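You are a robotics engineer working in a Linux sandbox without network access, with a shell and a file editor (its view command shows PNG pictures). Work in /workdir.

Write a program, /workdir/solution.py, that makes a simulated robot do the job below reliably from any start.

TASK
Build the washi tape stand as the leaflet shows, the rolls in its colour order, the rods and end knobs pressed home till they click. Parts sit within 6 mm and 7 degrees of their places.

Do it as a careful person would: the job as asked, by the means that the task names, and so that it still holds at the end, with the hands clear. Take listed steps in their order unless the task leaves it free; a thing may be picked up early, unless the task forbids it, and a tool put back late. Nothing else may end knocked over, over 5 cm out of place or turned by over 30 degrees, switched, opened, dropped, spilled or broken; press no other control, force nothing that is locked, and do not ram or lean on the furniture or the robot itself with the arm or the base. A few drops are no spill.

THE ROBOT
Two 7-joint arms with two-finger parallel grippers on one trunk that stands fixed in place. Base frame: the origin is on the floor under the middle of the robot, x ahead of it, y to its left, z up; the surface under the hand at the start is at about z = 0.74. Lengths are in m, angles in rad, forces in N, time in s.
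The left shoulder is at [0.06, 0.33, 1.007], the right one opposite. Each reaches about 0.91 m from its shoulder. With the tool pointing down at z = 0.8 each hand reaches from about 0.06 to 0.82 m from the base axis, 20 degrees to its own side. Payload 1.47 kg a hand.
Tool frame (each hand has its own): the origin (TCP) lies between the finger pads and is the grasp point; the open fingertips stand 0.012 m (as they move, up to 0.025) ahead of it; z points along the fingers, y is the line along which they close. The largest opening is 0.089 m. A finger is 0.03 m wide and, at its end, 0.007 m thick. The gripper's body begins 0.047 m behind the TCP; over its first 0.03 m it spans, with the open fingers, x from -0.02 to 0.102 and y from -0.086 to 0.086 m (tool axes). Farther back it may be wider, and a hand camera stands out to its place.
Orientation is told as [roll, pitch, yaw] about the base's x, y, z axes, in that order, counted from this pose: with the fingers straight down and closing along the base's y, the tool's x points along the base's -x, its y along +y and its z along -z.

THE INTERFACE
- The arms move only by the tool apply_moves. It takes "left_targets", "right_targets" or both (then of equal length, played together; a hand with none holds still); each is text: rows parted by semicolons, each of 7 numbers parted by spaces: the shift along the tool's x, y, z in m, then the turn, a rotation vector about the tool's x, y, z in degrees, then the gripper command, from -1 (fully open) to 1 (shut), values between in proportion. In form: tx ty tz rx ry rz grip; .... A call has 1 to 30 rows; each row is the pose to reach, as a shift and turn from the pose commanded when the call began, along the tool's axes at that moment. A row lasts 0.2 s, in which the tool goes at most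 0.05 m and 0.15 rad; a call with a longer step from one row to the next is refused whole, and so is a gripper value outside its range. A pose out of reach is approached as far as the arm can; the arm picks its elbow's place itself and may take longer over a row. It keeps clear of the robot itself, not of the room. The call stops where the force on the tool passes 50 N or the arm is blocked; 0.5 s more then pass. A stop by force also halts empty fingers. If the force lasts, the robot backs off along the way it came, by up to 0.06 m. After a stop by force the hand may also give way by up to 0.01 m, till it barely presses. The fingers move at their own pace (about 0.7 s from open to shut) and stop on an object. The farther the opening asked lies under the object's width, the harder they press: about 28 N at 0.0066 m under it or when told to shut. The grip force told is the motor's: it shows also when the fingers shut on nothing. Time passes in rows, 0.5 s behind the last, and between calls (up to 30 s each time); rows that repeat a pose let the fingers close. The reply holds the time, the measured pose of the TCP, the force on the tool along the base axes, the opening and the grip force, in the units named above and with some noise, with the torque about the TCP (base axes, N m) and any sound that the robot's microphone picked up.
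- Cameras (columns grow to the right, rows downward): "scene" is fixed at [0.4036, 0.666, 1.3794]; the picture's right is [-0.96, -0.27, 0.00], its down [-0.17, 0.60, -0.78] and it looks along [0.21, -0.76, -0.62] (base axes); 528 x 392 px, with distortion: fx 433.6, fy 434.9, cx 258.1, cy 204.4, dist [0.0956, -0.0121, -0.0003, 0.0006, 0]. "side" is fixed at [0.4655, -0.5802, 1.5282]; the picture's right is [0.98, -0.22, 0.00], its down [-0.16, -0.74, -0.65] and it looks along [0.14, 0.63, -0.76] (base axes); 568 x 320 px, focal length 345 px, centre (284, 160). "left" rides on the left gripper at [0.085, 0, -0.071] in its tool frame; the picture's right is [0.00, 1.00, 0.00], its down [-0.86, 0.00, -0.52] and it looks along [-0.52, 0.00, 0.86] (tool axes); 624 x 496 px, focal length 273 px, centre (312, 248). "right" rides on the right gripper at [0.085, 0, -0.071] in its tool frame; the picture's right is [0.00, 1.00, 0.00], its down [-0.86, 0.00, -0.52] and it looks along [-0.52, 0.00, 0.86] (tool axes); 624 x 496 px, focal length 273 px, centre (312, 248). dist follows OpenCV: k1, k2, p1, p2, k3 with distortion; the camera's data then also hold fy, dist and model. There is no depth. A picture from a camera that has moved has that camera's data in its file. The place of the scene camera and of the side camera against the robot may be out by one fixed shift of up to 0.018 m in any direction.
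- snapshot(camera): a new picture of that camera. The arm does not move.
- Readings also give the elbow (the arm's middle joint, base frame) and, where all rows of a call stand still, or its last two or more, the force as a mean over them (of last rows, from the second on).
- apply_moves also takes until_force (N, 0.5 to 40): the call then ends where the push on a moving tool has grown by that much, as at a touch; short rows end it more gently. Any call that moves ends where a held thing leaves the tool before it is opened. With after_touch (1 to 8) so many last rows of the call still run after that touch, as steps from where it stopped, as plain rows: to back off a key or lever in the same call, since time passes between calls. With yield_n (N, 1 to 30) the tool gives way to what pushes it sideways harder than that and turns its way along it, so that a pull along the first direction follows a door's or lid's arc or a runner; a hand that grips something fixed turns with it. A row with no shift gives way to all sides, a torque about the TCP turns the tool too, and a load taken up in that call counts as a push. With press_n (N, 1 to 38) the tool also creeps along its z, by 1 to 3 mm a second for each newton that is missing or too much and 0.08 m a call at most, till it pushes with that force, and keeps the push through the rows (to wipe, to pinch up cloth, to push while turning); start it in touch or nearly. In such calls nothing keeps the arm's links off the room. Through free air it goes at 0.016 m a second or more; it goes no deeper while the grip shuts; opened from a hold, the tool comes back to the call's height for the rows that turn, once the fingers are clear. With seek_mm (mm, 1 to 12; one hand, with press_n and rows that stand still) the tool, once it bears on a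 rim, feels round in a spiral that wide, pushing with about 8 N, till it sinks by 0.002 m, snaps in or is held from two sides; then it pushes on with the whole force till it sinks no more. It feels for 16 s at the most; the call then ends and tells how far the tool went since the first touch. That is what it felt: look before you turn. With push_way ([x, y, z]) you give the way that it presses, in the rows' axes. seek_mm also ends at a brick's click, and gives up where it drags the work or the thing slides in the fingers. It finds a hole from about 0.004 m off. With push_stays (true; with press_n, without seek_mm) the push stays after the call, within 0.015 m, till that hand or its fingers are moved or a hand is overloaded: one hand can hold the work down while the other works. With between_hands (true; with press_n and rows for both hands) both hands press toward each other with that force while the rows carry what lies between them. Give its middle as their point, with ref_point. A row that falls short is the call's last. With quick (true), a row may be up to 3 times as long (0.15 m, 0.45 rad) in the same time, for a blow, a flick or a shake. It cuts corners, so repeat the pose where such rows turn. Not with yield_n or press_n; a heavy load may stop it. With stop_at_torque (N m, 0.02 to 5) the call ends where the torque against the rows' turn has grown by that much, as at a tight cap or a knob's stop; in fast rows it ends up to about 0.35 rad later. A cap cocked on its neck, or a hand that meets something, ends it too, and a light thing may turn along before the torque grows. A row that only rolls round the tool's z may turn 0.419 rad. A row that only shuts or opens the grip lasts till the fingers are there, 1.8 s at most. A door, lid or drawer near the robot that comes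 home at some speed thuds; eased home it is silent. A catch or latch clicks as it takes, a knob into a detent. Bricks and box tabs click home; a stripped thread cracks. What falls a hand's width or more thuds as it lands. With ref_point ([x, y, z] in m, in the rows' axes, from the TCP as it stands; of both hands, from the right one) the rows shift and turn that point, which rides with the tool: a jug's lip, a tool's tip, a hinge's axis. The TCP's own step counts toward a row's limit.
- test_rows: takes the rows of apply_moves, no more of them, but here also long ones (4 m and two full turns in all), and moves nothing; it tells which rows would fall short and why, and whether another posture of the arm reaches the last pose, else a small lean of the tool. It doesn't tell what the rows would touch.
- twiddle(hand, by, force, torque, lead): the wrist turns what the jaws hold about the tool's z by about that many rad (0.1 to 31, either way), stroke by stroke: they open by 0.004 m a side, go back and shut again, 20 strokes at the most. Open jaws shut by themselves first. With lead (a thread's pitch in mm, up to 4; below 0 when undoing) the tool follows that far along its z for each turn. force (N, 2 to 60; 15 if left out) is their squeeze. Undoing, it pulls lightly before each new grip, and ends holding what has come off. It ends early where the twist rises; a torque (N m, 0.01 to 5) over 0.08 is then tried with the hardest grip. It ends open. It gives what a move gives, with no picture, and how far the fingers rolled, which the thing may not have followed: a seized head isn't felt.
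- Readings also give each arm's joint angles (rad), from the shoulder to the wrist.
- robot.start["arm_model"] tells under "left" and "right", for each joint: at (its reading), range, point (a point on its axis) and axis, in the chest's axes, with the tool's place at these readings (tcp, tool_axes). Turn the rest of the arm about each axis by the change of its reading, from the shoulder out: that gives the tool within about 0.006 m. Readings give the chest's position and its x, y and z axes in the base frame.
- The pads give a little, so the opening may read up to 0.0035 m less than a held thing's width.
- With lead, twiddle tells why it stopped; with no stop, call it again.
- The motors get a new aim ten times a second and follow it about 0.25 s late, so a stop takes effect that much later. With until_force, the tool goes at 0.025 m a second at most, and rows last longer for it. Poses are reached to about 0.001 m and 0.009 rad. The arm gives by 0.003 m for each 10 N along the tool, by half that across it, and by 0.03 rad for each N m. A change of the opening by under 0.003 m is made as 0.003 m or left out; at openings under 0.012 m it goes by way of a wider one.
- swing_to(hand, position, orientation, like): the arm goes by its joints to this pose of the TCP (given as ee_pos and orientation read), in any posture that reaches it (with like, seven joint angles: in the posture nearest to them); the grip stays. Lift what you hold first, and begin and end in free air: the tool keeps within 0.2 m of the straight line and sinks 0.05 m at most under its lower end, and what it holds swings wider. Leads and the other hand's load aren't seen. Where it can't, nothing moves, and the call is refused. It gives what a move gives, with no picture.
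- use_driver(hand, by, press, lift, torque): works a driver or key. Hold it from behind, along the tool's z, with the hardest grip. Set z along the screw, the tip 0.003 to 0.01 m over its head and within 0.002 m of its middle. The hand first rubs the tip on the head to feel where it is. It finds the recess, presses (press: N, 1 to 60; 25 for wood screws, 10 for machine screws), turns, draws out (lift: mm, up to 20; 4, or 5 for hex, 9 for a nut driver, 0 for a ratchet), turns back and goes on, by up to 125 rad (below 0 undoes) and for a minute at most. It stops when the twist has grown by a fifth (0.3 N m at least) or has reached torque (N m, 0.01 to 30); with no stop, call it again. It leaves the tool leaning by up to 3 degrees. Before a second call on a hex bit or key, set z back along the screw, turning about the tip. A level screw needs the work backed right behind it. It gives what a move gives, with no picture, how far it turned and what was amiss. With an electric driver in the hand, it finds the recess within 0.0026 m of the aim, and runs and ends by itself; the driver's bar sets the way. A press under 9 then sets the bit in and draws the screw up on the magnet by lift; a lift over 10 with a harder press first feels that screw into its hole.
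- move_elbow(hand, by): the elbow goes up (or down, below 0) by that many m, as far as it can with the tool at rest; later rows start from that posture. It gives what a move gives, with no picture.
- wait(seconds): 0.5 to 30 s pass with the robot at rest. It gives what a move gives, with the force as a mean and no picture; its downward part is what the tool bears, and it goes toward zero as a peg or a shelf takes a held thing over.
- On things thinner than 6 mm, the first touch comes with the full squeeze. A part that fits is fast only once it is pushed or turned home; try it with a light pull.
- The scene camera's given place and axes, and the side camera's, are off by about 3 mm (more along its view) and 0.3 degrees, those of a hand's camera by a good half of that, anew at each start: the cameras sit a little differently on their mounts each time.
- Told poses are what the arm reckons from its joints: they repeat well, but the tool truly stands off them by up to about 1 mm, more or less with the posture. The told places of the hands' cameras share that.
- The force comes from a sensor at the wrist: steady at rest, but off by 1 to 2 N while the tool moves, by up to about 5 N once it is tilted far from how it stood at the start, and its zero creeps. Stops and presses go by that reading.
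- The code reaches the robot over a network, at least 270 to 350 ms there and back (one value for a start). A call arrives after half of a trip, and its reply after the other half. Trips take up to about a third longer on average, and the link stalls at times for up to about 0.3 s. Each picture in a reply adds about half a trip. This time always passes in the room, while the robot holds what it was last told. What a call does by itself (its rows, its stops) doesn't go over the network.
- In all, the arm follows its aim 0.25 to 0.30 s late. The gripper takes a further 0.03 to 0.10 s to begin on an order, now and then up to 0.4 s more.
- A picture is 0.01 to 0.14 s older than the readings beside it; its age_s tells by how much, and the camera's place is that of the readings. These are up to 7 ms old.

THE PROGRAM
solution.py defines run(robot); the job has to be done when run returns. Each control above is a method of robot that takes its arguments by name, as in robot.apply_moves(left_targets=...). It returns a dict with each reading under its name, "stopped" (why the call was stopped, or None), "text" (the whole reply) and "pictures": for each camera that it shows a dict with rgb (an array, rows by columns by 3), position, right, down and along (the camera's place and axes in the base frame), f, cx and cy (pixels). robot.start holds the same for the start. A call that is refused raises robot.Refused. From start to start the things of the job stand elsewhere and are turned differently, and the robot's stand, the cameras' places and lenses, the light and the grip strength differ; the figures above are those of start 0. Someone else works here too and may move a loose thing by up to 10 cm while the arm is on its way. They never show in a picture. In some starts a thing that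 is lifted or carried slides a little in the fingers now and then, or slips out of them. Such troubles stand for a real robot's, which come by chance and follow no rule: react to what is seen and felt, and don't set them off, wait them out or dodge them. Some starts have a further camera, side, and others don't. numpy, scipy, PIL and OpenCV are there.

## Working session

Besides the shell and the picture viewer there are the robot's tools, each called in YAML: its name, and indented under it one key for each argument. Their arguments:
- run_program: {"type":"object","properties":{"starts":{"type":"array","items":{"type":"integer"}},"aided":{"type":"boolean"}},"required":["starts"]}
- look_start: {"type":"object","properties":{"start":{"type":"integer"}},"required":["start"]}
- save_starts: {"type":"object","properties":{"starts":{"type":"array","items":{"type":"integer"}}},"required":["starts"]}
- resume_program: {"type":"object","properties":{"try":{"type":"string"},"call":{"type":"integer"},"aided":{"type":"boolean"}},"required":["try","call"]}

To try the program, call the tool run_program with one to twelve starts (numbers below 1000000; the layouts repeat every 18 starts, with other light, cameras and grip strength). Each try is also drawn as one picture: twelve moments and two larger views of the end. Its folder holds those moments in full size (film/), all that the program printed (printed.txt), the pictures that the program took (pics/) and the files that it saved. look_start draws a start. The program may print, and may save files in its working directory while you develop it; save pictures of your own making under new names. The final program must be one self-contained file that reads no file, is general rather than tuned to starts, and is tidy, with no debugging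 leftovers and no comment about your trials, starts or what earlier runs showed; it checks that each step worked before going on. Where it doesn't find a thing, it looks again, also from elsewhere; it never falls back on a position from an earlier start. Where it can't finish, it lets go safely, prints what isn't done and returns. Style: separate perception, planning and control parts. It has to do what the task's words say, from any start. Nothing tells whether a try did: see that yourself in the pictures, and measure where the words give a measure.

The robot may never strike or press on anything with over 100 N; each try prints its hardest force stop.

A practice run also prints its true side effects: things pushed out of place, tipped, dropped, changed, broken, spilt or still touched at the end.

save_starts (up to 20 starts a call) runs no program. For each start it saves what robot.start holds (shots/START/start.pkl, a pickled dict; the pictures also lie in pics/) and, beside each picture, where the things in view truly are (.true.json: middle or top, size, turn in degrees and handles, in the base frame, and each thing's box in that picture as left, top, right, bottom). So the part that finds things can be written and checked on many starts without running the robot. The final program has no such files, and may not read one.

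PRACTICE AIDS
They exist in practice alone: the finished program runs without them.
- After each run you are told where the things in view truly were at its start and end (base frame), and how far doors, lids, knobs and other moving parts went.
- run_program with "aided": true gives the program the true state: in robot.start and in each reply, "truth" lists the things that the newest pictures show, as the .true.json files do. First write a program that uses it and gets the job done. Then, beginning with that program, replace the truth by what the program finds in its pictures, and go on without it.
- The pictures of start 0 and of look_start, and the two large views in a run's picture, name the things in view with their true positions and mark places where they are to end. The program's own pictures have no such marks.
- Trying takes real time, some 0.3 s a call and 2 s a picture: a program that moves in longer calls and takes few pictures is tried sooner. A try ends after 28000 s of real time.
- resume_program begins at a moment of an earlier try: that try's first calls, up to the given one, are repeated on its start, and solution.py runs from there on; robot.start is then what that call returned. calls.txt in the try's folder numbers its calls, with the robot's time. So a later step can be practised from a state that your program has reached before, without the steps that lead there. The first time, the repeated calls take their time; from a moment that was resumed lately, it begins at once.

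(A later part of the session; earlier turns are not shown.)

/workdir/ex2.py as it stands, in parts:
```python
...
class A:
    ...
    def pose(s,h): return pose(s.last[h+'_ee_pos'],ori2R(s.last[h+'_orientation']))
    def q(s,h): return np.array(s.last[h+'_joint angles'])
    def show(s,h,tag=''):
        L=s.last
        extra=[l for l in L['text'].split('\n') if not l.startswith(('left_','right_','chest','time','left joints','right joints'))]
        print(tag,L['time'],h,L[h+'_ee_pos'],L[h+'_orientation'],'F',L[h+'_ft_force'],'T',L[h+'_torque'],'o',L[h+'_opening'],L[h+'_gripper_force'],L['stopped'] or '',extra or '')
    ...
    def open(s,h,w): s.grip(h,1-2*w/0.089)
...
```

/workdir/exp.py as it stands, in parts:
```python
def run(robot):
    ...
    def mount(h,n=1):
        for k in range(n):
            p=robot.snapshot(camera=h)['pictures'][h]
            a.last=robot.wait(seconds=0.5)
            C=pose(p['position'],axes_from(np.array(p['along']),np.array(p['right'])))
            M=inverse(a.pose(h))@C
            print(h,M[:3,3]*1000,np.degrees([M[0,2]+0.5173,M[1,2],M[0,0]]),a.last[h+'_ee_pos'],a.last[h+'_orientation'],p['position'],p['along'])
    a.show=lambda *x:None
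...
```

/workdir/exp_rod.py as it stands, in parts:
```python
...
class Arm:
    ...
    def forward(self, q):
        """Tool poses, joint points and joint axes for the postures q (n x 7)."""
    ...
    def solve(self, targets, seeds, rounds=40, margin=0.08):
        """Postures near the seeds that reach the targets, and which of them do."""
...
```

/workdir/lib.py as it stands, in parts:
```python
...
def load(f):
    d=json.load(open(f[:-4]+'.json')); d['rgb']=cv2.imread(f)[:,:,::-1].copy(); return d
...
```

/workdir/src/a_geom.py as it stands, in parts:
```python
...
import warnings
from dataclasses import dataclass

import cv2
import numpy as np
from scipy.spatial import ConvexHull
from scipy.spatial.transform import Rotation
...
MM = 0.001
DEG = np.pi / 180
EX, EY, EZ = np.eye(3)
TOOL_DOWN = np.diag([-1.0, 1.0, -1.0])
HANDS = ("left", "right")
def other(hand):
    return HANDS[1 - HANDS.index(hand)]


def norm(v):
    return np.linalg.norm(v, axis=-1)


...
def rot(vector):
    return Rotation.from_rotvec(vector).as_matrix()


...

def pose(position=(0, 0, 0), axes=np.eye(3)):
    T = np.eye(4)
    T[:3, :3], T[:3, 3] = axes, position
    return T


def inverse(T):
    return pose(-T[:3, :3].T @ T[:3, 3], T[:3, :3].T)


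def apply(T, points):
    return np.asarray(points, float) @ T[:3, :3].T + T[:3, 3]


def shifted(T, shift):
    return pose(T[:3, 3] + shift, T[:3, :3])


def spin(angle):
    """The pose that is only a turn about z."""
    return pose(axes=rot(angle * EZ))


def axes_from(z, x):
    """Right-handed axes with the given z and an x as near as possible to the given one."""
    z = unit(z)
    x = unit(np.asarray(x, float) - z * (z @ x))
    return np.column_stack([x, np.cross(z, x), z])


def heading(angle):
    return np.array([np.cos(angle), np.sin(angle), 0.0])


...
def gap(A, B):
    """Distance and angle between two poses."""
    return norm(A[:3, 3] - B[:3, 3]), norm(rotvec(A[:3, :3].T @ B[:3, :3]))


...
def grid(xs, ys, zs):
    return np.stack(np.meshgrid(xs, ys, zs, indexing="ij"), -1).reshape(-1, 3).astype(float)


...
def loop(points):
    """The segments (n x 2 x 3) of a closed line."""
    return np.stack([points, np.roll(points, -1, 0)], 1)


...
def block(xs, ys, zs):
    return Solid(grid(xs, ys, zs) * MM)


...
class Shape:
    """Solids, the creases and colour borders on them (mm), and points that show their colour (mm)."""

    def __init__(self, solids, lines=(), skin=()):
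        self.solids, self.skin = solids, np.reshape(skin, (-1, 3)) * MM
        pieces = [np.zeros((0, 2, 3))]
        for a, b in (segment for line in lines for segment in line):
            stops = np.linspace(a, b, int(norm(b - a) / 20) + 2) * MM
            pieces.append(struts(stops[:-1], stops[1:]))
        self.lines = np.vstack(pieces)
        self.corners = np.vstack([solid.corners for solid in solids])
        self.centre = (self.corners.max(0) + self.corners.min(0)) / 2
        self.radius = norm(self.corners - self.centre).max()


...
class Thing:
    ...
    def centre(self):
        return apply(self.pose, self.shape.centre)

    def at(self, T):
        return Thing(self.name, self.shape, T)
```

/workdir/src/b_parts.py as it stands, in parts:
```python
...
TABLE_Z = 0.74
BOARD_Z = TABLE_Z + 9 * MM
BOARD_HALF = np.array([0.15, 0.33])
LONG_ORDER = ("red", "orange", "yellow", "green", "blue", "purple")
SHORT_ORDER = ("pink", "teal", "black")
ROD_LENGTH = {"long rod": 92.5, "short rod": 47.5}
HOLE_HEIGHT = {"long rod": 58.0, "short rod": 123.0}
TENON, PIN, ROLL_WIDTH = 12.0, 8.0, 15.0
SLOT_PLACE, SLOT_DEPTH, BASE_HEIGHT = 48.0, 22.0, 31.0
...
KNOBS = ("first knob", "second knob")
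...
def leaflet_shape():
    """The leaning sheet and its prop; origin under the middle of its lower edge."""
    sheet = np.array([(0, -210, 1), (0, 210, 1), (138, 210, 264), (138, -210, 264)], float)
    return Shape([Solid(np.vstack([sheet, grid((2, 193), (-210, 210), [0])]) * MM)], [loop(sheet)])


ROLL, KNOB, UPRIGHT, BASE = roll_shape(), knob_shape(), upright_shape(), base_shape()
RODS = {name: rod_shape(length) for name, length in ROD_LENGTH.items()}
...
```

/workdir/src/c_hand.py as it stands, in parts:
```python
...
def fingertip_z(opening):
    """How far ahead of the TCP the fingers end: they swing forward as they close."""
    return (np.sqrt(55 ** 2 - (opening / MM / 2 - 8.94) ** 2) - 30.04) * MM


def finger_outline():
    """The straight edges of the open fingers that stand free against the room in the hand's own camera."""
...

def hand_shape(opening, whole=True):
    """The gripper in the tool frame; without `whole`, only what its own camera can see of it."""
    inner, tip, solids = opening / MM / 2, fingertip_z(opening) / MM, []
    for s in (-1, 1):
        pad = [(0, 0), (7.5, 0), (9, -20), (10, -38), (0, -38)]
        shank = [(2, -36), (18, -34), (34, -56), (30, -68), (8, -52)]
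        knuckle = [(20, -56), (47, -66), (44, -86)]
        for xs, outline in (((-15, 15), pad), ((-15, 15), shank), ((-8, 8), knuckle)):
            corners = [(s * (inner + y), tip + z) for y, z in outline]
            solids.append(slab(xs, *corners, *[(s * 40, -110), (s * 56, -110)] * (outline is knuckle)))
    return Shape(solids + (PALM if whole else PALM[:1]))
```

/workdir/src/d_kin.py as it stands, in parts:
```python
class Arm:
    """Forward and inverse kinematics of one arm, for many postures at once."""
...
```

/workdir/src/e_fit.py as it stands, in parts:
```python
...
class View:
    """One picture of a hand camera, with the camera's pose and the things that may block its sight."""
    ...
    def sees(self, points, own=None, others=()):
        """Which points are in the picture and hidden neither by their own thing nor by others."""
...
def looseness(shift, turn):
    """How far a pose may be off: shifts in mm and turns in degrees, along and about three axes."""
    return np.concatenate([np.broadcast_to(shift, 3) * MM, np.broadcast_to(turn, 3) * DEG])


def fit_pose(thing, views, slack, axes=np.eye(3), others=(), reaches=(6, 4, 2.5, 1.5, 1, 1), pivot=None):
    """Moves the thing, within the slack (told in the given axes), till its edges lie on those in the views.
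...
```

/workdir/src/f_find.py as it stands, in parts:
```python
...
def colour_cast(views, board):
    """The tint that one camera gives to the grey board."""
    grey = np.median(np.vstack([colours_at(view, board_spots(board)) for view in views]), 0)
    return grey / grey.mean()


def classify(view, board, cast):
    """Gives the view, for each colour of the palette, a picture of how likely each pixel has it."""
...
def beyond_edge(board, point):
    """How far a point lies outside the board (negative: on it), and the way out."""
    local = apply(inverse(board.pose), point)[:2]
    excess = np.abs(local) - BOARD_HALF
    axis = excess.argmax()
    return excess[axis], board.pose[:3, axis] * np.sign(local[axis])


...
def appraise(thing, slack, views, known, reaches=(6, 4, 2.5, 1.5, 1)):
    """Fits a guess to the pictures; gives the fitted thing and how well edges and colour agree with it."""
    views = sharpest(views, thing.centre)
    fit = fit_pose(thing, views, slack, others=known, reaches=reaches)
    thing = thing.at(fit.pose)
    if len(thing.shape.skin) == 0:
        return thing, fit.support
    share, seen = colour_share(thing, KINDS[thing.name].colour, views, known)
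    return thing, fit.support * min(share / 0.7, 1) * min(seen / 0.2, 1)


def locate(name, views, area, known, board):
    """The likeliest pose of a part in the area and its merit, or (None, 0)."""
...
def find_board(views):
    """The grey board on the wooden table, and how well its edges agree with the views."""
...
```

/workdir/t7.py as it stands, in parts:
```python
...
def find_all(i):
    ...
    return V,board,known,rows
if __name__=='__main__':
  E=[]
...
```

```bash
cd /workdir; cat > src/g_scene.py <<'EOF'
# ======================================================================================
# Perception: the cameras and what is known of the scene
# ======================================================================================

TRUSTED = 0.42
LOOSE_PARTS = ("upright", *LONG_ORDER, *SHORT_ORDER, *RODS, *KNOBS)


def straightened(picture):
    """The picture without lens distortion."""
    if picture.get("dist") is None:
        return picture
    f, cx, cy = picture["f"], picture["cx"] - 0.5, picture["cy"] - 0.5
    lens, ideal = (np.array([[f, 0, cx], [0, fy, cy], [0, 0, 1.0]]) for fy in (picture.get("fy", f), f))
    return {**picture, "rgb": cv2.undistort(np.asarray(picture["rgb"]), lens, np.array(picture["dist"]), None, ideal)}


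@dataclass
class Shot:
    """A picture with the state of the hands when it was taken."""
    hand: str
    picture: dict
    tool: np.ndarray
    screens: list


class Camera:
    """How a camera sits on its hand, and how it tints colours."""

    def __init__(self, picture, tool):
        told = pose(picture["position"], axes_from(np.array(picture["along"]), picture["right"]))
        self.mount, self.cast = inverse(tool) @ told, None

    def calibrate(self, shots):
        """Finds the true mount from where the wide open fingers show."""
        views = [View(straightened(shot.picture), self.mount) for shot in shots]
        fit = fit_pose(Thing("fingers", finger_outline(), pose()), views, looseness(2.5, 0.2),
                       reaches=(14, 10, 7, 4, 2.5, 1.5, 1, 1), pivot=self.mount[:3, 3])
        if fit.support > 0.6:
            self.mount = inverse(fit.pose) @ self.mount


class Scene:
    """Where everything is: fixtures, loose parts, and the parts that are already on the stand."""

    def __init__(self, cameras):
        self.cameras, self.things, self.mounted = cameras, {}, ["base"]

    def __getitem__(self, name):
        return self.things[name]

    def put(self, thing):
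        self.things[thing.name] = thing

    def apart_from(self, *names):
        return [thing for name, thing in self.things.items() if name not in (*names, "board")]

    def view(self, shot):
        camera = self.cameras[shot.hand]
        view = View(straightened(shot.picture), shot.tool @ camera.mount, shot.screens)
        if camera.cast is not None:
            classify(view, self["board"], camera.cast)
        return view

    def take_in_fixtures(self, shots):
        """Finds the board, the leaflet, the base and the holder; tells whether all were found."""
        views = [self.view(shot) for shot in shots]
        board, support = find_board(views)
        if support < 0.3:
            return False
        self.put(board)
        for hand, camera in self.cameras.items():
            camera.cast = colour_cast([view for view, shot in zip(views, shots) if shot.hand == hand], board)
        views, middle = [self.view(shot) for shot in shots], board.centre[:2]
        for name, low, high in (("leaflet", (0.1, -0.45), (0.45, 0.45)), ("base", -BOARD_HALF, BOARD_HALF),
                                ("holder", -BOARD_HALF, BOARD_HALF)):
            thing, merit = locate(name, views, (middle + low, middle + high), self.apart_from(name), board)
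            if merit < 0.3:
                return False
            self.put(thing)
        return True

    def work_area(self):
        middle = self["board"].centre[:2]
        return middle - BOARD_HALF - (0.1, 0.16), middle + BOARD_HALF + (0.1, 0.16)

    def in_sight(self, thing, views):
        skin = apply(thing.pose, thing.shape.skin)
        others = self.apart_from(thing.name)
        return max(view.sees(skin, thing, others).mean() for view in views) > 0.22

    def confirm(self, thing, views):
        """The thing fitted to the views near where it was, and the merit of that."""
        others, board = self.apart_from(thing.name), self["board"]
        on_edge = abs(beyond_edge(board, thing.centre)[0] - 10 * MM) < 18 * MM
        return appraise(thing, looseness((3, 3, 1.5), 5) if on_edge else looseness((3, 3, 0.8), (1, 1, 4)), views, others)

    def update(self, views, names, near=None):
        """Checks the named loose parts against the views, and looks in them for those that are not in their place."""
        names = [name for name in names if name not in self.mounted]
        if near is not None:
            names = [name for name in names if name not in self.things or norm(self[name].centre - near) < 0.25]
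        missing, unseen = [], []
        for name in names:
            if name not in self.things:
                missing.append(name)
            elif not self.in_sight(self[name], views):
                unseen.append(name)
            else:
                thing, merit = self.confirm(self.things.pop(name), views)
                self.put(thing) if merit > TRUSTED + 0.1 else missing.append(name)
        for name in missing + unseen:
            area = self.work_area() if name in missing else (self[name].centre[:2] - 0.16, self[name].centre[:2] + 0.16)
            thing, merit = locate(name, views, area, self.apart_from(name), self["board"])
            if merit > TRUSTED + 0.15 * (name in unseen):
                self.put(thing)

    def move_stand(self, change):
        """Takes over a newly seen pose of the stand."""
        for name in self.mounted:
            self.put(self[name].at(change @ self[name].pose))


EOF
cat > src/h_plan.py <<'EOF'
# ======================================================================================
# Planning: grasps and seats
# ======================================================================================

@dataclass
class Grasp:
    """The tool's pose in a part's frame. Grasps of one style are set into the stand alike."""
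    tool: np.ndarray
    width: float
    cost: float
    style: tuple


def corner_grasp(corner, z, x, width, cost, style=()):
    """The grasp in which the fingers' lowest corner (mm) comes to lie at the given point of the part."""
    axes = axes_from(z, x)
    reach = fingertip_z(width * MM) * axes[:, 2] + corner[3] * 15 * MM * axes[:, 0]
    return Grasp(pose(np.array(corner[:3]) * MM - reach, axes), width * MM, cost, style)


def disc_grasps(foot, width):
    """From above at 45 degrees: turned over, the hand then looks along the part's axis and stays above the base."""
    return [corner_grasp((0, 0, foot + lift, -1), (1, 0, -1), EZ, width, cost) for lift, cost in ((1.8, 0), (4.5, 1))]


def rod_grasps(stations):
    """Across the rod, the camera on the side of the pin, square to it or leaning toward the pin."""
    return [corner_grasp((-10, 0, station + 12 * (lean > 0), lean > 0), (-np.cos(lean * DEG), 0, -np.sin(lean * DEG)),
                         EZ, 24, cost + extra, (lean, station))
            for lean, cost in ((0, 0.0), (15, 0.1), (28, 0.3)) for station, extra in stations]


def upright_grasps():
    """Across the width; best leaning toward the top with the camera below, where it sees foot and slot."""
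    ways = ((45, -1, 0.0), (30, -1, 0.3), (15, -1, 0.8), (0, 1, 1.5), (12, 1, 1.7))
    return [corner_grasp((0, 6, station, -camera * (lean > 0)), (0, np.cos(lean * DEG), -np.sin(lean * DEG)),
                         camera * EZ, 50, cost + abs(station - 85) / 80, (lean, camera, station))
            for lean, camera, cost in ways for station in (65, 85, 105, 125)]


GRASPS = {ROLL: disc_grasps(-ROLL_WIDTH / 2, 44), KNOB: disc_grasps(0, 33.6), UPRIGHT: upright_grasps(),
          RODS["long rod"]: rod_grasps(((50, 0.0), (66, 0.1), (36, 0.3))),
          RODS["short rod"]: rod_grasps(((26, 0.0), (21, 0.2), (31, 0.2)))}


def equal_poses(thing):
    """The poses that a part may be said to have without moving, as it is round, each with a cost."""
    T = thing.pose
    if thing.shape is UPRIGHT:
        return [(T, 0.0)]
    if thing.shape is ROLL and T[2, 2] < 0:
        T = T @ pose(axes=rot(np.pi * EX))
    if abs(T[2, 2]) < 0.7:
        T = pose(T[:3, 3], axes_from(T[:3, 2], EZ))
        return [(T @ spin(angle * DEG), abs(angle) / 40) for angle in (0, -15, 15, -30, 30)]
    return [(T @ spin(angle), 0.0) for angle in np.arange(24) * 15 * DEG]


@dataclass
class Seat:
    """Where a part goes: its pose in the frame of the part that takes it. It goes in along its own -z."""
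    part: str
    host: str
    place: np.ndarray
    depth: float
    level: float = None
    snaps: bool = False


def seats():
    """The leaflet's steps in their order."""
    steps = [Seat("upright", "base", pose((0, SLOT_PLACE * MM, (BASE_HEIGHT - SLOT_DEPTH) * MM)), SLOT_DEPTH * MM)]
    for rod, height in HOLE_HEIGHT.items():
        steps.append(Seat(rod, "upright", pose((0, -8 * MM, height * MM), axes_from(-EY, EZ)), TENON * MM, height * MM, True))
    for rod, colours in (("long rod", LONG_ORDER), ("short rod", SHORT_ORDER)):
        for colour in colours:
            depth = ROLL_WIDTH + (1.5 if colour == colours[-1] else 9)
            place = pose((0, 0, (ROD_LENGTH[rod] - depth + ROLL_WIDTH / 2) * MM)) @ spin(np.pi)
            steps.append(Seat(colour, rod, place, depth * MM))
    for knob, rod in zip(KNOBS, ("short rod", "long rod")):
        place = pose((0, 0, ROD_LENGTH[rod] * MM)) @ spin(np.pi)
        steps.append(Seat(knob, rod, place, PIN * MM, HOLE_HEIGHT[rod] * MM, True))
    return steps


# ======================================================================================
# Planning: room to move
# ======================================================================================

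FAR = 40 * MM
LINK_RADIUS = 0.058


@dataclass
class ArmState:
    posture: np.ndarray
    opening: float
    load: Thing = None


@lru_cache(maxsize=None)
def hull_points(shape):
    """Points all over a shape, closer together on its small solids."""
    points = []
    for solid in shape.solids:
        spacing = np.clip(solid.radius / 4.5, 5 * MM, 16 * MM)
        spread = [solid.corners]
        for triangle in solid.corners[ConvexHull(solid.corners).simplices]:
            n = int(np.ceil(norm(triangle - np.roll(triangle, 1, 0)).max() / spacing))
            spread.append(np.array([(i, j, n - i - j) for i in range(n + 1) for j in range(n + 1 - i)]) @ triangle / n)
        spread = np.vstack(spread)
        keep = np.unique(np.round(spread / spacing), axis=0, return_index=True)[1]
        points += [spread[keep]] + [solid.corners] * (not solid.smooth)
    return np.vstack(points)


def tool_points(opening, load=None):
    points = hull_points(hand_shape(opening))
    return points if load is None else np.vstack([points, apply(load.pose, hull_points(load.shape))])


def link_balls(points, axes):
    """Centres of balls that cover an arm from the middle of the upper arm to the wrist."""
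    balls = [points[:, 1] + share * (points[:, 2] - points[:, 1]) for share in (0.65, 0.82, 1.0)]
    balls += [points[:, 3] + side * axes[:, 3] for side in (-0.02, 0.02)]
    balls += [points[:, 4] - back * axes[:, 4] for back in np.arange(1, 7) * 0.05]
    balls += [points[:, 5] + side * axes[:, 5] for side in (-0.025, 0.025)]
    return np.stack(balls, 1)


class Space:
    """What an arm has to keep clear of. It may come as near as it likes to the things named as harmless."""

    def __init__(self, things, balls, harmless=()):
        self.balls, self.solids = balls, []
        for thing in things:
            for solid in thing.shape.solids:
                corners = apply(thing.pose, solid.corners)
                self.solids.append((inverse(thing.pose), solid, corners.min(0), corners.max(0), thing.name in harmless))

    def clearance(self, points, radius=0.0):
        """The least distance, up to FAR, for each set of points (n x m x 3)."""
        least, reach = np.full(len(points), FAR), FAR + radius
        lowest, highest = points.min(1) - reach, points.max(1) + reach
        for back, solid, low, high, harmless in self.solids:
            sets = np.flatnonzero((highest > low).all(1) & (lowest < high).all(1))
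            beyond = np.maximum(np.maximum(low - points[sets], points[sets] - high), 0)
            row, column = np.nonzero(beyond.max(2, initial=0) < reach)
            distance = solid.distance(apply(back, points[sets[row], column]))
            distance = np.where(distance > 0, np.maximum(distance, norm(beyond[row, column])), distance) - radius
            np.minimum.at(least, sets[row], np.where(harmless & (distance > 0.5 * MM), FAR, distance))
        for ball in self.balls:
            sets = np.flatnonzero((highest + LINK_RADIUS > ball).all(1) & (lowest - LINK_RADIUS < ball).all(1))
            least[sets] = np.minimum(least[sets], norm(points[sets] - ball).min(1, initial=1) - LINK_RADIUS - radius)
        return least

    def tool_clearance(self, poses, points):
        poses = np.reshape(poses, (-1, 4, 4))
        return np.concatenate([self.clearance(points @ part[:, :3, :3].transpose(0, 2, 1) + part[:, None, :3, 3])
                               for part in np.array_split(poses, len(poses) // 200 + 1)])


@dataclass
class Option:
    """Poses that the tool is to pass in straight lines; the arm swings to the first."""
    cost: float
    poses: list
    note: object = None
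    posture: np.ndarray = None


class Planner:
    def __init__(self, start, scene):
        self.arms, self.scene = {hand: Arm(start, hand) for hand in HANDS}, scene
        self.random = np.random.default_rng(0)

    def space(self, hand, partner, ignore=(), harmless=()):
        """The room as one arm finds it while the other arm is in the given state."""
        tool, points, axes = self.arms[other(hand)].forward(partner.posture)
        things = [thing for name, thing in self.scene.things.items() if name not in ignore]
        things.append(Thing("hand", hand_shape(partner.opening), tool[0]))
        if partner.load is not None:
            things.append(partner.load.at(tool[0] @ partner.load.pose))
        things += [Thing("table", TABLE, pose((0, 0, TABLE_Z))), Thing("clutter", CLUTTER, self.scene["board"].pose)]
        columns = [arm.points[0] - down * EZ for arm in self.arms.values() for down in (0.02, 0.1, 0.18)]
        return Space(things, np.vstack([link_balls(points, axes)[0], columns]), (*harmless, "clutter"))

    def link_clearance(self, hand, postures, space):
        return space.clearance(link_balls(*self.arms[hand].forward(postures)[1:]), LINK_RADIUS)

    def choose(self, hand, options, space, points, now, least=2.0 * MM):
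        """The cheapest option that is clear and within easy reach, with the posture to begin it in; or None."""
        if not options:
            return None
        poses = np.array([option.poses for option in options])
        clear = space.tool_clearance(poses, points).reshape(len(options), -1).min(1)
        costs = np.array([option.cost for option in options]) + 12 * MM / np.maximum(clear, least)
        near = norm(poses[:, :, :3, 3] - 0.247 * poses[:, :, :3, 2] - self.arms[hand].points[0]).max(1) < 0.72
        order = [index for index in np.argsort(costs) if clear[index] > least and near[index]]
        best = None
        for first in range(0, len(order), 30):
            batch = np.array(order[first:first + 30])
            if best is not None and costs[batch[0]] + 0.5 > best.cost:
                break
            postures, efforts = self.postures(hand, poses[batch], space, now)
            k = (costs[batch] + efforts).argmin()
            if costs[batch[k]] + efforts[k] < (np.inf if best is None else best.cost):
                best = replace(options[batch[k]], cost=costs[batch[k]] + efforts[k], posture=postures[k])
        return best

    def postures(self, hand, paths, space, now, tries=14):
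        """For each path of poses, the easiest posture to begin it in and its effort (infinite where there is none)."""
        arm, paths = self.arms[hand], np.repeat(paths, tries, 0)
        seeds = self.random.uniform((-0.6, -0.7, -0.7, 1.0, -1.8, 0.2, -3), (0.6, 0.7, 0.7, 2.6, 1.8, 1.8, 3), (len(paths), 7))
        reach = paths[:, 0, :3, 3] - arm.points[0]
        seeds[:, 0] += np.arctan2(reach[:, 1], reach[:, 0])
        seeds[::tries] = now
        first, good = arm.solve(paths[:, 0], seeds)
        effort = 0.04 * np.abs(first - now).sum(1) + 0.25 * np.abs(first[:, 2]) + 0.08 * np.abs(first[:, 4])
        strain, q = np.zeros(len(paths)), first
        for step in range(paths.shape[1]):
            before, (q, reached) = q, arm.solve(paths[:, step], q, rounds=12)
            agility, room, clear = arm.agility(q), arm.room(q), self.link_clearance(hand, q, space)
            good &= reached & (np.abs(q - before).max(1) < 0.9) & (agility > 0.035) & (room > 0.15) & (clear > 12 * MM)
            good &= (q[:, 3] < 2.8) & (np.abs(q[:, 1]) < 1.4) & (np.abs(q[:, 2]) < 1.7)
            strain = np.maximum(strain, 0.08 / np.maximum(agility, 0.01) + 2 * np.maximum(0.5 - room, 0) + 1 - clear / FAR)
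        effort = np.where(good, effort + strain, np.inf).reshape(-1, tries)
        return first.reshape(-1, tries, 7)[np.arange(len(effort)), effort.argmin(1)], effort.min(1)

    def route(self, hand, start, goal, space, points):
        """Postures to swing through, the goal last, so that all keeps clear; or None."""
        arm = self.arms[hand]

        def measure(postures):
            tools = arm.forward(postures)[0]
            return tools[:, :3, 3], np.minimum(space.tool_clearance(tools, points), self.link_clearance(hand, postures, space))

        ends, at_ends = measure(np.array([start, goal]))

        def is_clear(postures):
            places, clear = measure(postures)
            return clear >= np.minimum((at_ends - 2 * MM + 0.1 * norm(places[:, None] - ends)).min(1), 28 * MM)

        def is_open(a, b):
            return is_clear(np.linspace(a, b, int(np.abs(a - b) @ (35, 35, 25, 25, 15, 15, 7)) + 3)).all()

        if is_open(start, goal):
            return self.swings(hand, start, goal)
        for spread in (0.15, 0.4, 0.7):
            vias = self.detours(hand, start, goal, spread)
            nodes = np.vstack([start, goal, vias[is_clear(vias)]])
            lengths, checked = norm((nodes[:, None] - nodes) * (2, 2, 1.5, 1.5, 1, 1, 0.5)) + 0.4, set()
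            for _ in range(120):
                previous, path = dijkstra(lengths, indices=0, return_predecessors=True)[1], [1]
                if previous[1] < 0:
                    break
                while path[0] != 0:
                    path.insert(0, previous[path[0]])
                for a, b in zip(path, path[1:]):
                    if (a, b) not in checked and not is_open(nodes[a], nodes[b]):
                        lengths[a, b] = lengths[b, a] = 0
                        break
                    checked.add((a, b))
                else:
                    return [q for a, b in zip(path, path[1:]) for q in self.swings(hand, nodes[a], nodes[b])]
        return None

    def detours(self, hand, start, goal, spread, count=50):
        """Postures above and beside the direct way."""
        arm = self.arms[hand]
        shares = np.concatenate([np.repeat([0, 1], 6), self.random.random(count)])[:, None]
        seeds = start + shares * (goal - start)
        seeds[12:] += spread * self.random.normal(size=(count, 7))
        targets = arm.forward(seeds)[0]
        targets[:, :3, 3] += self.random.uniform((-0.06, -0.04, 0.02), (0.02, 0.04, 0.1 + 0.2 * spread), (len(seeds), 3))
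        postures, reached = arm.solve(targets, seeds, margin=0.2)
        return postures[reached & (postures[:, 3] < 2.8) & (arm.agility(postures) > 0.03)]

    def swings(self, hand, a, b):
        """The way from posture a to b in pieces along which the tool stays near a straight line."""
        places = self.arms[hand].forward(np.linspace(a, b, 15))[0][:, :3, 3]
        bulge = norm(places - np.linspace(places[0], places[-1], 15)).max()
        sag = min(places[0, 2], places[-1, 2]) - places[:, 2].min()
        if bulge < 0.1 and sag < 0.025 and np.abs(a - b)[:6].max() < 1.5 and abs(a[6] - b[6]) < 2.6:
            return [b]
        return self.swings(hand, a, (a + b) / 2) + self.swings(hand, (a + b) / 2, b)


EOF
python3 - <<'EOF'
s=open('/workdir/src/a_geom.py').read()
s=s.replace("from dataclasses import dataclass\n","from dataclasses import dataclass, replace\nfrom functools import lru_cache\n").replace("from scipy.spatial import ConvexHull","from scipy.sparse.csgraph import dijkstra\nfrom scipy.spatial import ConvexHull")
open('/workdir/src/a_geom.py','w').write(s)
s=open('/workdir/src/b_parts.py').read()
s=s.rstrip('\n')+'''
TABLE = Shape([block((-600, 1500), (-1200, 1200), (-50, 0))])
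CLUTTER = Shape([block((-250, 600), (side * 465, side * 1000), (-9, 110)) for side in (-1, 1)])


'''
open('/workdir/src/b_parts.py','w').write(s)
s=open('/workdir/src/c_hand.py').read()
s=s.replace('''def hand_shape(opening, whole=True):
    """The gripper in the tool frame; without `whole`, only what its own camera can see of it."""
    inner, tip, solids = opening / MM / 2, fingertip_z(opening) / MM, []''','''def hand_shape(opening, whole=True):
    """The gripper in the tool frame; without `whole`, only what its own camera can see of it."""
    return hand_at(int(round(max(opening, 0) / MM)), whole)


@lru_cache(maxsize=None)
def hand_at(opening, whole):
    inner, tip, solids = opening / 2, fingertip_z(opening * MM) / MM, []''')
open('/workdir/src/c_hand.py','w').write(s)
EOF
cat > mk_scenes.py <<'EOF'
from t7 import *
out={}
for i in range(18):
    V,board,known,rows=find_all(i); out[i]={t.name:t.pose for t in [board]+known}
    if i==15: print(rows[0])
pickle.dump(out,open('data/scenes.pkl','wb'))
EOF
python3 mk_scenes.py | cut -c1-60 | tail -4
```

```text
15 board [-1.1  1. ] 0.74 t=5.5 lea:0.73/5 bas:0.82/1 hol:0.
('leaflet', np.float64(0.7324866880634618), array([ 4.6875, 
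16 board [-0.7  0.5] 0.63 t=5.5 lea:0.73/5 bas:0.78/2 hol:0.
17 board [0.7 0.2] 0.49 t=5.5 lea:0.75/0 bas:0.63/2 hol:0.70
```

```bash
cd /workdir; python3 - <<'EOF'
s=open('/workdir/src/a_geom.py').read()
s=s.replace('''    def __init__(self, solids, lines=(), skin=()):
        self.solids, self.skin = solids, np.reshape(skin, (-1, 3)) * MM
''','''    def __init__(self, solids, lines=(), skin=(), margin=0.0):
        self.solids, self.skin, self.margin = solids, np.reshape(skin, (-1, 3)) * MM, margin * MM
''')
open('/workdir/src/a_geom.py','w').write(s)
s=open('/workdir/src/b_parts.py').read()
s=s.replace("[loop(sheet)])","[loop(sheet)], margin=5)")
open('/workdir/src/b_parts.py','w').write(s)
s=open('/workdir/src/h_plan.py').read()
s=s.replace("self.solids.append((inverse(thing.pose), solid, corners.min(0), corners.max(0), thing.name in harmless))","self.solids.append((inverse(thing.pose), solid, corners.min(0), corners.max(0),\n                                    thing.shape.margin, thing.name in harmless))")
s=s.replace("for back, solid, low, high, harmless in self.solids:","for back, solid, low, high, margin, harmless in self.solids:").replace("norm(beyond[row, column])), distance) - radius","norm(beyond[row, column])), distance)\n            distance -= radius + margin")
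s+='''# ======================================================================================
# Planning: manoeuvres
# ======================================================================================

STANDOFF = 0.07
SUPPORTS = ("board", "table", "holder")


def backed(tool, distance):
    return shifted(tool, -distance * tool[:3, 2])


def pick_path(tool):
    return [backed(tool, back) for back in (STANDOFF, 0.045, 0.025, 0.01, 0)] + [shifted(tool, up * EZ) for up in (0.02, 0.06)]


def seat_path(seat, goal, load):
    """From the pose that shows both the part and its seat, to the seat, and away again."""
    tool, out = goal @ inverse(load), goal[:3, 2]
    clear = shifted(tool, (seat.depth + 18 * MM) * out)
    lookout = shifted(clear, {"base": 0.012, "upright": 0.012}.get(seat.host, 0.036) * EZ)
    return [lookout, clear, shifted(tool, seat.depth * out), tool, backed(tool, 0.02), backed(tool, STANDOFF)]


def hold_pose(upright, level, tilt, camera):
    """The left hand's grip across the upright from behind, at the height of a hole."""
    axes = axes_from((0, -np.cos(tilt), -np.sin(tilt)), camera * EZ)
    return upright @ pose((level - 2 * MM) * EZ - 11 * MM * axes[:, 2], axes)


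class Manoeuvres:
    """Chooses how a hand is to look, pick, lay down, hold or seat. `states` gives each arm's present state."""

    def __init__(self, planner, states):
        self.planner, self.scene, self.states = planner, planner.scene, states

    def choose(self, hand, options, openings, partner=None, load=None, ignore=(), harmless=(), least=2.0 * MM):
        space = self.planner.space(hand, partner or self.states(other(hand)), ignore, harmless)
        points = np.vstack([tool_points(opening, load) for opening in openings])
        return self.planner.choose(hand, options, space, points, self.states(hand).posture, least)

    def rest(self, hand):
        """Out of the other hand's way, high on its own side."""
        side, state = (1 if hand == "left" else -1), self.states(hand)
        options = [Option(y / 4, [pose((x, side * y, 1.08), axes_from(-EZ, heading(angle)))])
                   for x in (0.3, 0.36) for y in (0.56, 0.62) for angle in np.arange(8) * np.pi / 4]
        return self.choose(hand, options, [state.opening], load=state.load, least=25 * MM)

    def look(self, hand, point, bearing=0.0, distance=0.3):
        """The camera on a point, from above and looking about along the bearing."""
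        mount, options = self.scene.cameras[hand].mount, []
        for slant, veer, roll, extra in product((22, 8, 36), (0, -30, 30, -60, 60), (0, 180, 90, -90), (0, 0.06)):
            along = np.sin(slant * DEG) * heading(bearing + veer * DEG) - np.cos(slant * DEG) * EZ
            axes = axes_from(along, heading(bearing + (veer + roll + 90) * DEG))
            camera = pose(point - (distance + extra) * along, axes)
            options.append(Option(abs(slant - 22) / 30 + abs(veer) / 60 + 8 * extra, [camera @ inverse(mount)]))
        return self.choose(hand, options, [WIDEST], least=25 * MM)

    def pick(self, hand, thing, grasps, partner=None, poses=None):
        """A way to take the thing; its note is (the thing's pose as grasped, the grasp, the opening to come in with)."""
        for spare in (14 * MM, 6 * MM):
            opening = grasps[0].width + spare
            options = [Option(cost + grasp.cost, pick_path(T @ grasp.tool), (T, grasp, opening))
                       for T, cost in poses or equal_poses(thing) for grasp in grasps]
            plan = self.choose(hand, options, (opening, grasps[0].width), partner, ignore=[thing.name], harmless=SUPPORTS)
            if plan is not None:
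                return plan
        return None

    def hold(self, upright, level):
        """The left hand on the upright; the note is (tilt, side of the camera)."""
        options = [Option(abs(tilt - 45) / 30 + 0.3 * (camera > 0),
                          [backed(hold_pose(upright, level, tilt * DEG, camera), back) for back in (STANDOFF, 0.03, 0)],
                          (tilt * DEG, camera)) for tilt in (45, 35, 55) for camera in (-1, 1)]
        return self.choose("left", options, (0.07, 0.05), ignore=[*self.scene.mounted[1:]], partner=self.parked("right"))

    def parked(self, hand):
        """A state in which the arm is in nobody's way."""
        return ArmState(np.array([1.2 if hand == "left" else -1.2, -0.3, 0, 1.5, 0, 1.2, 0]), WIDEST)

    def seat(self, seat, load, width, partner):
        """A way to set the held part into its seat; the note is its turn about its own axis."""
        place = self.scene[seat.host].pose @ seat.place
        turns = (0,) if seat.host == "base" else (0, -12, 12, -24, 24, -36, 36)
        options = [Option(abs(turn) / 40, seat_path(seat, place @ spin(turn * DEG), load), turn * DEG) for turn in turns]
        return self.choose("right", options, (width, width + 12 * MM), partner, ignore=[seat.part],
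                           harmless=(*self.scene.mounted, "hand"))

    def free_spots(self, name):
        """Places on the board with room all round, away from the stand's rods, those nearest the right arm first."""
        board, stand = self.scene["board"], inverse(self.scene["base"].pose)
        spots = apply(board.pose, grid(np.arange(-0.11, 0.111, 0.02), np.arange(-0.28, 0.281, 0.02), [0]))
        room = np.min([solid.distance(apply(inverse(thing.pose), spots + 10 * MM * EZ))
                       for thing in self.scene.apart_from(name) for solid in thing.shape.solids], 0)
        room -= norm(apply(KINDS[name].stances[0].rest, KINDS[name].shape.corners)[:, :2]).max()
        local = apply(stand, spots)
        costs = 0.02 / np.clip(room, 1e-4, 0.05) + 2 * norm(spots - (0.4, -0.15, BOARD_Z)) + 1.0 * (np.abs(local[:, 0]) < 0.09)
        chosen = []
        for index in np.argsort(costs):
            if room[index] > 8 * MM and all(norm(spots[index] - spot) > 0.035 for spot, _ in chosen):
                chosen.append((spots[index], costs[index]))
        return chosen[:16]

    def lay_down(self, hand, load, width, wanted=lambda thing: True):
        """A way to lay the held part on a free spot where it is as wanted; the note is its pose there."""
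        rest, refused = KINDS[load.name].stances[0].rest, []
        options = []
        for (spot, cost), angle in product(self.free_spots(load.name), np.arange(12) * 30 * DEG):
            T = pose(spot + 1.0 * MM * EZ) @ spin(angle) @ rest
            options.append(Option(cost, pick_path(T @ inverse(load.pose))[::-1], T))
        for _ in range(12):
            plan = self.choose(hand, options, (width, width + 12 * MM), ignore=[load.name], harmless=SUPPORTS)
            if plan is None or wanted(load.at(plan.note)):
                return plan
            alike = 0.01 if load.shape is UPRIGHT else np.pi
            options = [option for option in options if gap(option.note, plan.note)[1] > alike
                       or norm(apply(option.note, load.shape.centre) - apply(plan.note, load.shape.centre)) > 0.05]
        return None


'''
s=s.replace("        rest, refused = KINDS[load.name].stances[0].rest, []\n        options = []\n","        rest, options = KINDS[load.name].stances[0].rest, []\n")
open('/workdir/src/h_plan.py','w').write(s)
s=open('/workdir/src/a_geom.py').read()
s=s.replace("from functools import lru_cache\n","from functools import lru_cache\nfrom itertools import product\n")
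open('/workdir/src/a_geom.py','w').write(s)
EOF
cat > t8.py <<'EOF'
from lib import *
SC=pickle.load(open('data/scenes.pkl','rb'))
def setup(i):
    st=pickle.load(open(f'shots/{i}/start.pkl','rb'))
    sc=Scene({h:Camera(st['pictures'][h],pose(st[h+'_ee_pos'],Rotation.from_euler('xyz',st[h+'_orientation']).as_matrix()@TOOL_DOWN)) for h in HANDS})
    for n,T in SC[i].items(): sc.put(Thing(n,KINDS[n].shape,T))
    pl=Planner(st,sc); S={h:ArmState(np.array(st[h+'_joint angles']),WIDEST) for h in HANDS}
    return sc,pl,S,Manoeuvres(pl,S.get)
if __name__=='__main__':
  for i in map(int,sys.argv[1:]):
    t0=time.time(); sc,pl,S,M=setup(i); out=[]
    for h in HANDS:
        r=M.rest(h); S[h]=ArmState(r.posture,WIDEST)
    for n in LOOSE_PARTS:
        t=sc[n]; p=M.pick('right',t,GRASPS[t.shape]); tag='R'
        if p is None: p=M.pick('left',t,GRASPS[t.shape]); tag='L'
        out.append('%s:%s'%(n[:3],'XXX' if p is None else '%s%.1f%s'%(tag,p.cost,'n' if p.note[2]-p.note[1].width<0.01 else '')))
    print(i,'b',sc['base'].pose[:2,3].round(2),' '.join(out),'t=%.0f'%(time.time()-t0))
    out=[]; held=None
    for s in seats():
        t=sc[s.part]
        if s.level: 
            hp=M.hold(sc['upright'].pose,s.level); out.append('H%s'%('XXX' if hp is None else '%.1f/%d/%d'%(hp.cost,round(hp.note[0]/DEG),hp.note[1])))
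            if hp: q=pl.arms['left'].solve(hp.poses[-1],hp.posture)[0][0]; held=ArmState(q,0.05)
        if s.part in LONG_ORDER[1:]+SHORT_ORDER[1:]: sc.put(t.at(sc[s.host].pose@s.place)); sc.mounted.append(s.part); continue
        r=[M.seat(s,inverse(g.tool),g.width,held or S['left']) for g in GRASPS[t.shape]]
        out.append(s.part[:3]+':'+','.join('x' if p is None else '%.1f'%p.cost+('(%d)'%round(p.note/DEG) if p.note else '') for p in r))
        sc.put(t.at(sc[s.host].pose@s.place)); sc.mounted.append(s.part)
    print('    ',' '.join(out),'t=%.0f'%(time.time()-t0))
EOF
time python3 t8.py 10 13 7
```

```text
10 b [ 0.45 -0.  ] upr:R2.9 red:R1.3 ora:R2.4 yel:R1.4 gre:R1.4 blu:R2.7 pur:R1.7 pin:R1.5 tea:R2.6 bla:R1.8 lon:R1.7 sho:R4.4n fir:R1.8 sec:R1.5 t=15
     upr:1.7,1.7,1.7,1.7,1.6,1.5,1.5,1.5,x,x,1.4,1.4,x,2.2,1.8,1.8,1.7,1.6,1.5,1.4 HXXX lon:2.9(-36),1.4,3.0(-36),1.6,1.6,1.6,1.7(-12),1.7(-12),1.8(-12) H2.4/45/1 sho:x,x,x,x,x,x,x,x,x red:2.0,1.9 pin:x,x H2.2/45/1 fir:x,x HXXX sec:1.6,1.5 t=19
13 b [0.5 0.1] upr:R5.3 red:R1.8 ora:R2.0 yel:R1.3 gre:R1.7 blu:R1.7 pur:R2.3 pin:R2.2 tea:R1.3 bla:R1.5 lon:R2.0 sho:R2.2 fir:R2.6 sec:R1.9 t=14
     upr:1.7,1.8,1.7,1.7,1.7,1.6,1.6,1.6,x,x,1.5,1.5,x,2.0,1.7,1.6,1.5,1.4,1.4,1.4 H4.4/45/-1 lon:3.7(36),3.2(24),4.5(36),3.7(24),2.9(12),3.8(36),3.4(12),2.3,4.3(24) H2.7/45/1 sho:x,x,3.3(36),3.2(24),x,3.0(24),1.9,3.8(24),1.8 red:1.7,1.7 pin:2.1,2.0 H2.0/45/-1 fir:1.8,1.8 HXXX sec:1.6,1.6 t=19
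7 b [ 0.55 -0.  ] upr:R2.8 red:R1.7 ora:R2.0 yel:R1.2 gre:R1.4 blu:R1.7 pur:R2.1 pin:R1.6 tea:R1.3 bla:R1.6 lon:R1.8 sho:R1.6 fir:R1.9 sec:R1.7 t=14
     upr:1.6,1.6,1.6,1.5,1.5,1.5,1.5,1.5,x,x,1.4,1.4,x,1.8,1.5,1.4,1.3,1.3,1.3,1.3 HXXX lon:3.5(36),1.5,2.9(36),1.4,1.4,1.5,1.6,1.5,1.6 H1.9/45/-1 sho:x,x,x,x,x,5.4(36),x,x,x red:1.6,1.6 pin:3.6(36),3.6(36) H2.6/55/-1 fir:1.7,1.7 HXXX sec:1.5,1.5 t=19
real	0m57.679s
user	1m26.989s
sys	0m1.467s
```

```bash
cd /workdir; cat > t9.py <<'EOF'
from t8 import *
sc,pl,S,M=setup(10)
for h in HANDS: S[h]=ArmState(M.rest(h).posture,WIDEST)
print(S)
s=seats()[0]; sc.put(sc['upright'].at(sc['base'].pose@s.place)); sc.mounted.append('upright'); del sc.things['long rod']
sp=pl.space('left',M.parked('right'),['upright'])
for level in (0.058,0.123):
  for tilt in (25,35,45,55):
    for cam in (-1,1):
        P=[backed(hold_pose(sc['upright'].pose,level,tilt*DEG,cam),b) for b in (0.07,0.03,0)]
        c=sp.tool_clearance(P,tool_points(0.07)); q,e=pl.postures('left',np.array([P]),sp,S['left'].posture,tries=60)
        print(level,tilt,cam,(c/MM).round(1),e.round(2),q[0].round(2),pl.link_clearance('left',q,sp), pl.arms['left'].agility(q))
print(len(tool_points(0.07)))
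EOF
python3 t9.py
```

```text
{'left': ArmState(posture=array([-0.6524, -0.3396, -0.001 ,  2.0583, -0.0004,  1.4227, -2.2246]), opening=0.0888, load=None), 'right': ArmState(posture=array([-0.7808, -0.4951,  0.0119,  2.1824,  0.0056,  1.4542, -2.3413]), opening=0.0888, load=None)}
0.058 25 -1 [11.5 -5.1 -6.4] [inf] [-0.42  0.29  0.47  2.41  1.33  1.06  0.53] [-0.0553] [0.1146]
0.058 25 1 [40.  30.  17.3] [inf] [-0.22  0.27  0.27  2.41  1.36  1.11 -2.62] [-0.0562] [0.1196]
0.058 35 -1 [40.  22.1  5.3] [inf] [-0.41  0.16  0.56  2.43  1.27  0.93  0.7 ] [-0.0238] [0.1047]
0.058 35 1 [40.  34.7 17.5] [inf] [-0.2   0.14  0.35  2.43  1.29  0.96 -2.45] [-0.0211] [0.109]
0.058 45 -1 [40.  39.4 18.2] [inf] [-0.43  0.06  0.69  2.44  1.14  0.81  0.92] [-0.0072] [0.0938]
0.058 45 1 [40.  39.4 18.2] [inf] [-0.2   0.05  0.45  2.43  1.16  0.82 -2.23] [-0.0085] [0.098]
0.058 55 -1 [40.  40.  19.3] [inf] [-0.51  0.    0.86  2.42  0.95  0.72  1.18] [0.0092] [0.0801]
0.058 55 1 [40.  40.  19.3] [inf] [-0.22  0.    0.57  2.42  0.95  0.72 -1.96] [0.0091] [0.0885]
0.123 25 -1 [40. 40. 40.] [inf] [-0.45  0.08  0.48  2.43  1.31  1.17  0.68] [0.0271] [0.1204]
0.123 25 1 [40. 40. 40.] [2.02] [ 1.72 -0.84 -1.59  2.52  0.58  0.56 -2.01] [0.04] [0.1039]
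0.123 35 -1 [40. 40. 40.] [1.92] [ 1.69 -0.82 -1.48  2.53  0.28  0.51  1.49] [0.04] [0.1089]
0.123 35 1 [40. 40. 40.] [1.55] [-1.42  1.28  1.58  2.5  -0.6   0.59 -1.  ] [0.04] [0.1116]
0.123 45 -1 [40. 40. 40.] [1.54] [-1.38 -0.83  1.32  2.37  1.52  1.67  0.91] [0.04] [0.1037]
0.123 45 1 [40. 40. 40.] [1.37] [-1.42 -0.95  1.31  2.37  1.58  1.79 -2.23] [0.04] [0.1111]
0.123 55 -1 [40. 40. 40.] [1.53] [ 1.76 -0.71 -1.35  2.43 -0.22  0.64  2.11] [0.04] [0.1018]
0.123 55 1 [40. 40. 40.] [1.41] [ 1.75 -0.71 -1.34  2.43 -0.21  0.64 -1.04] [0.04] [0.1013]
1720
```

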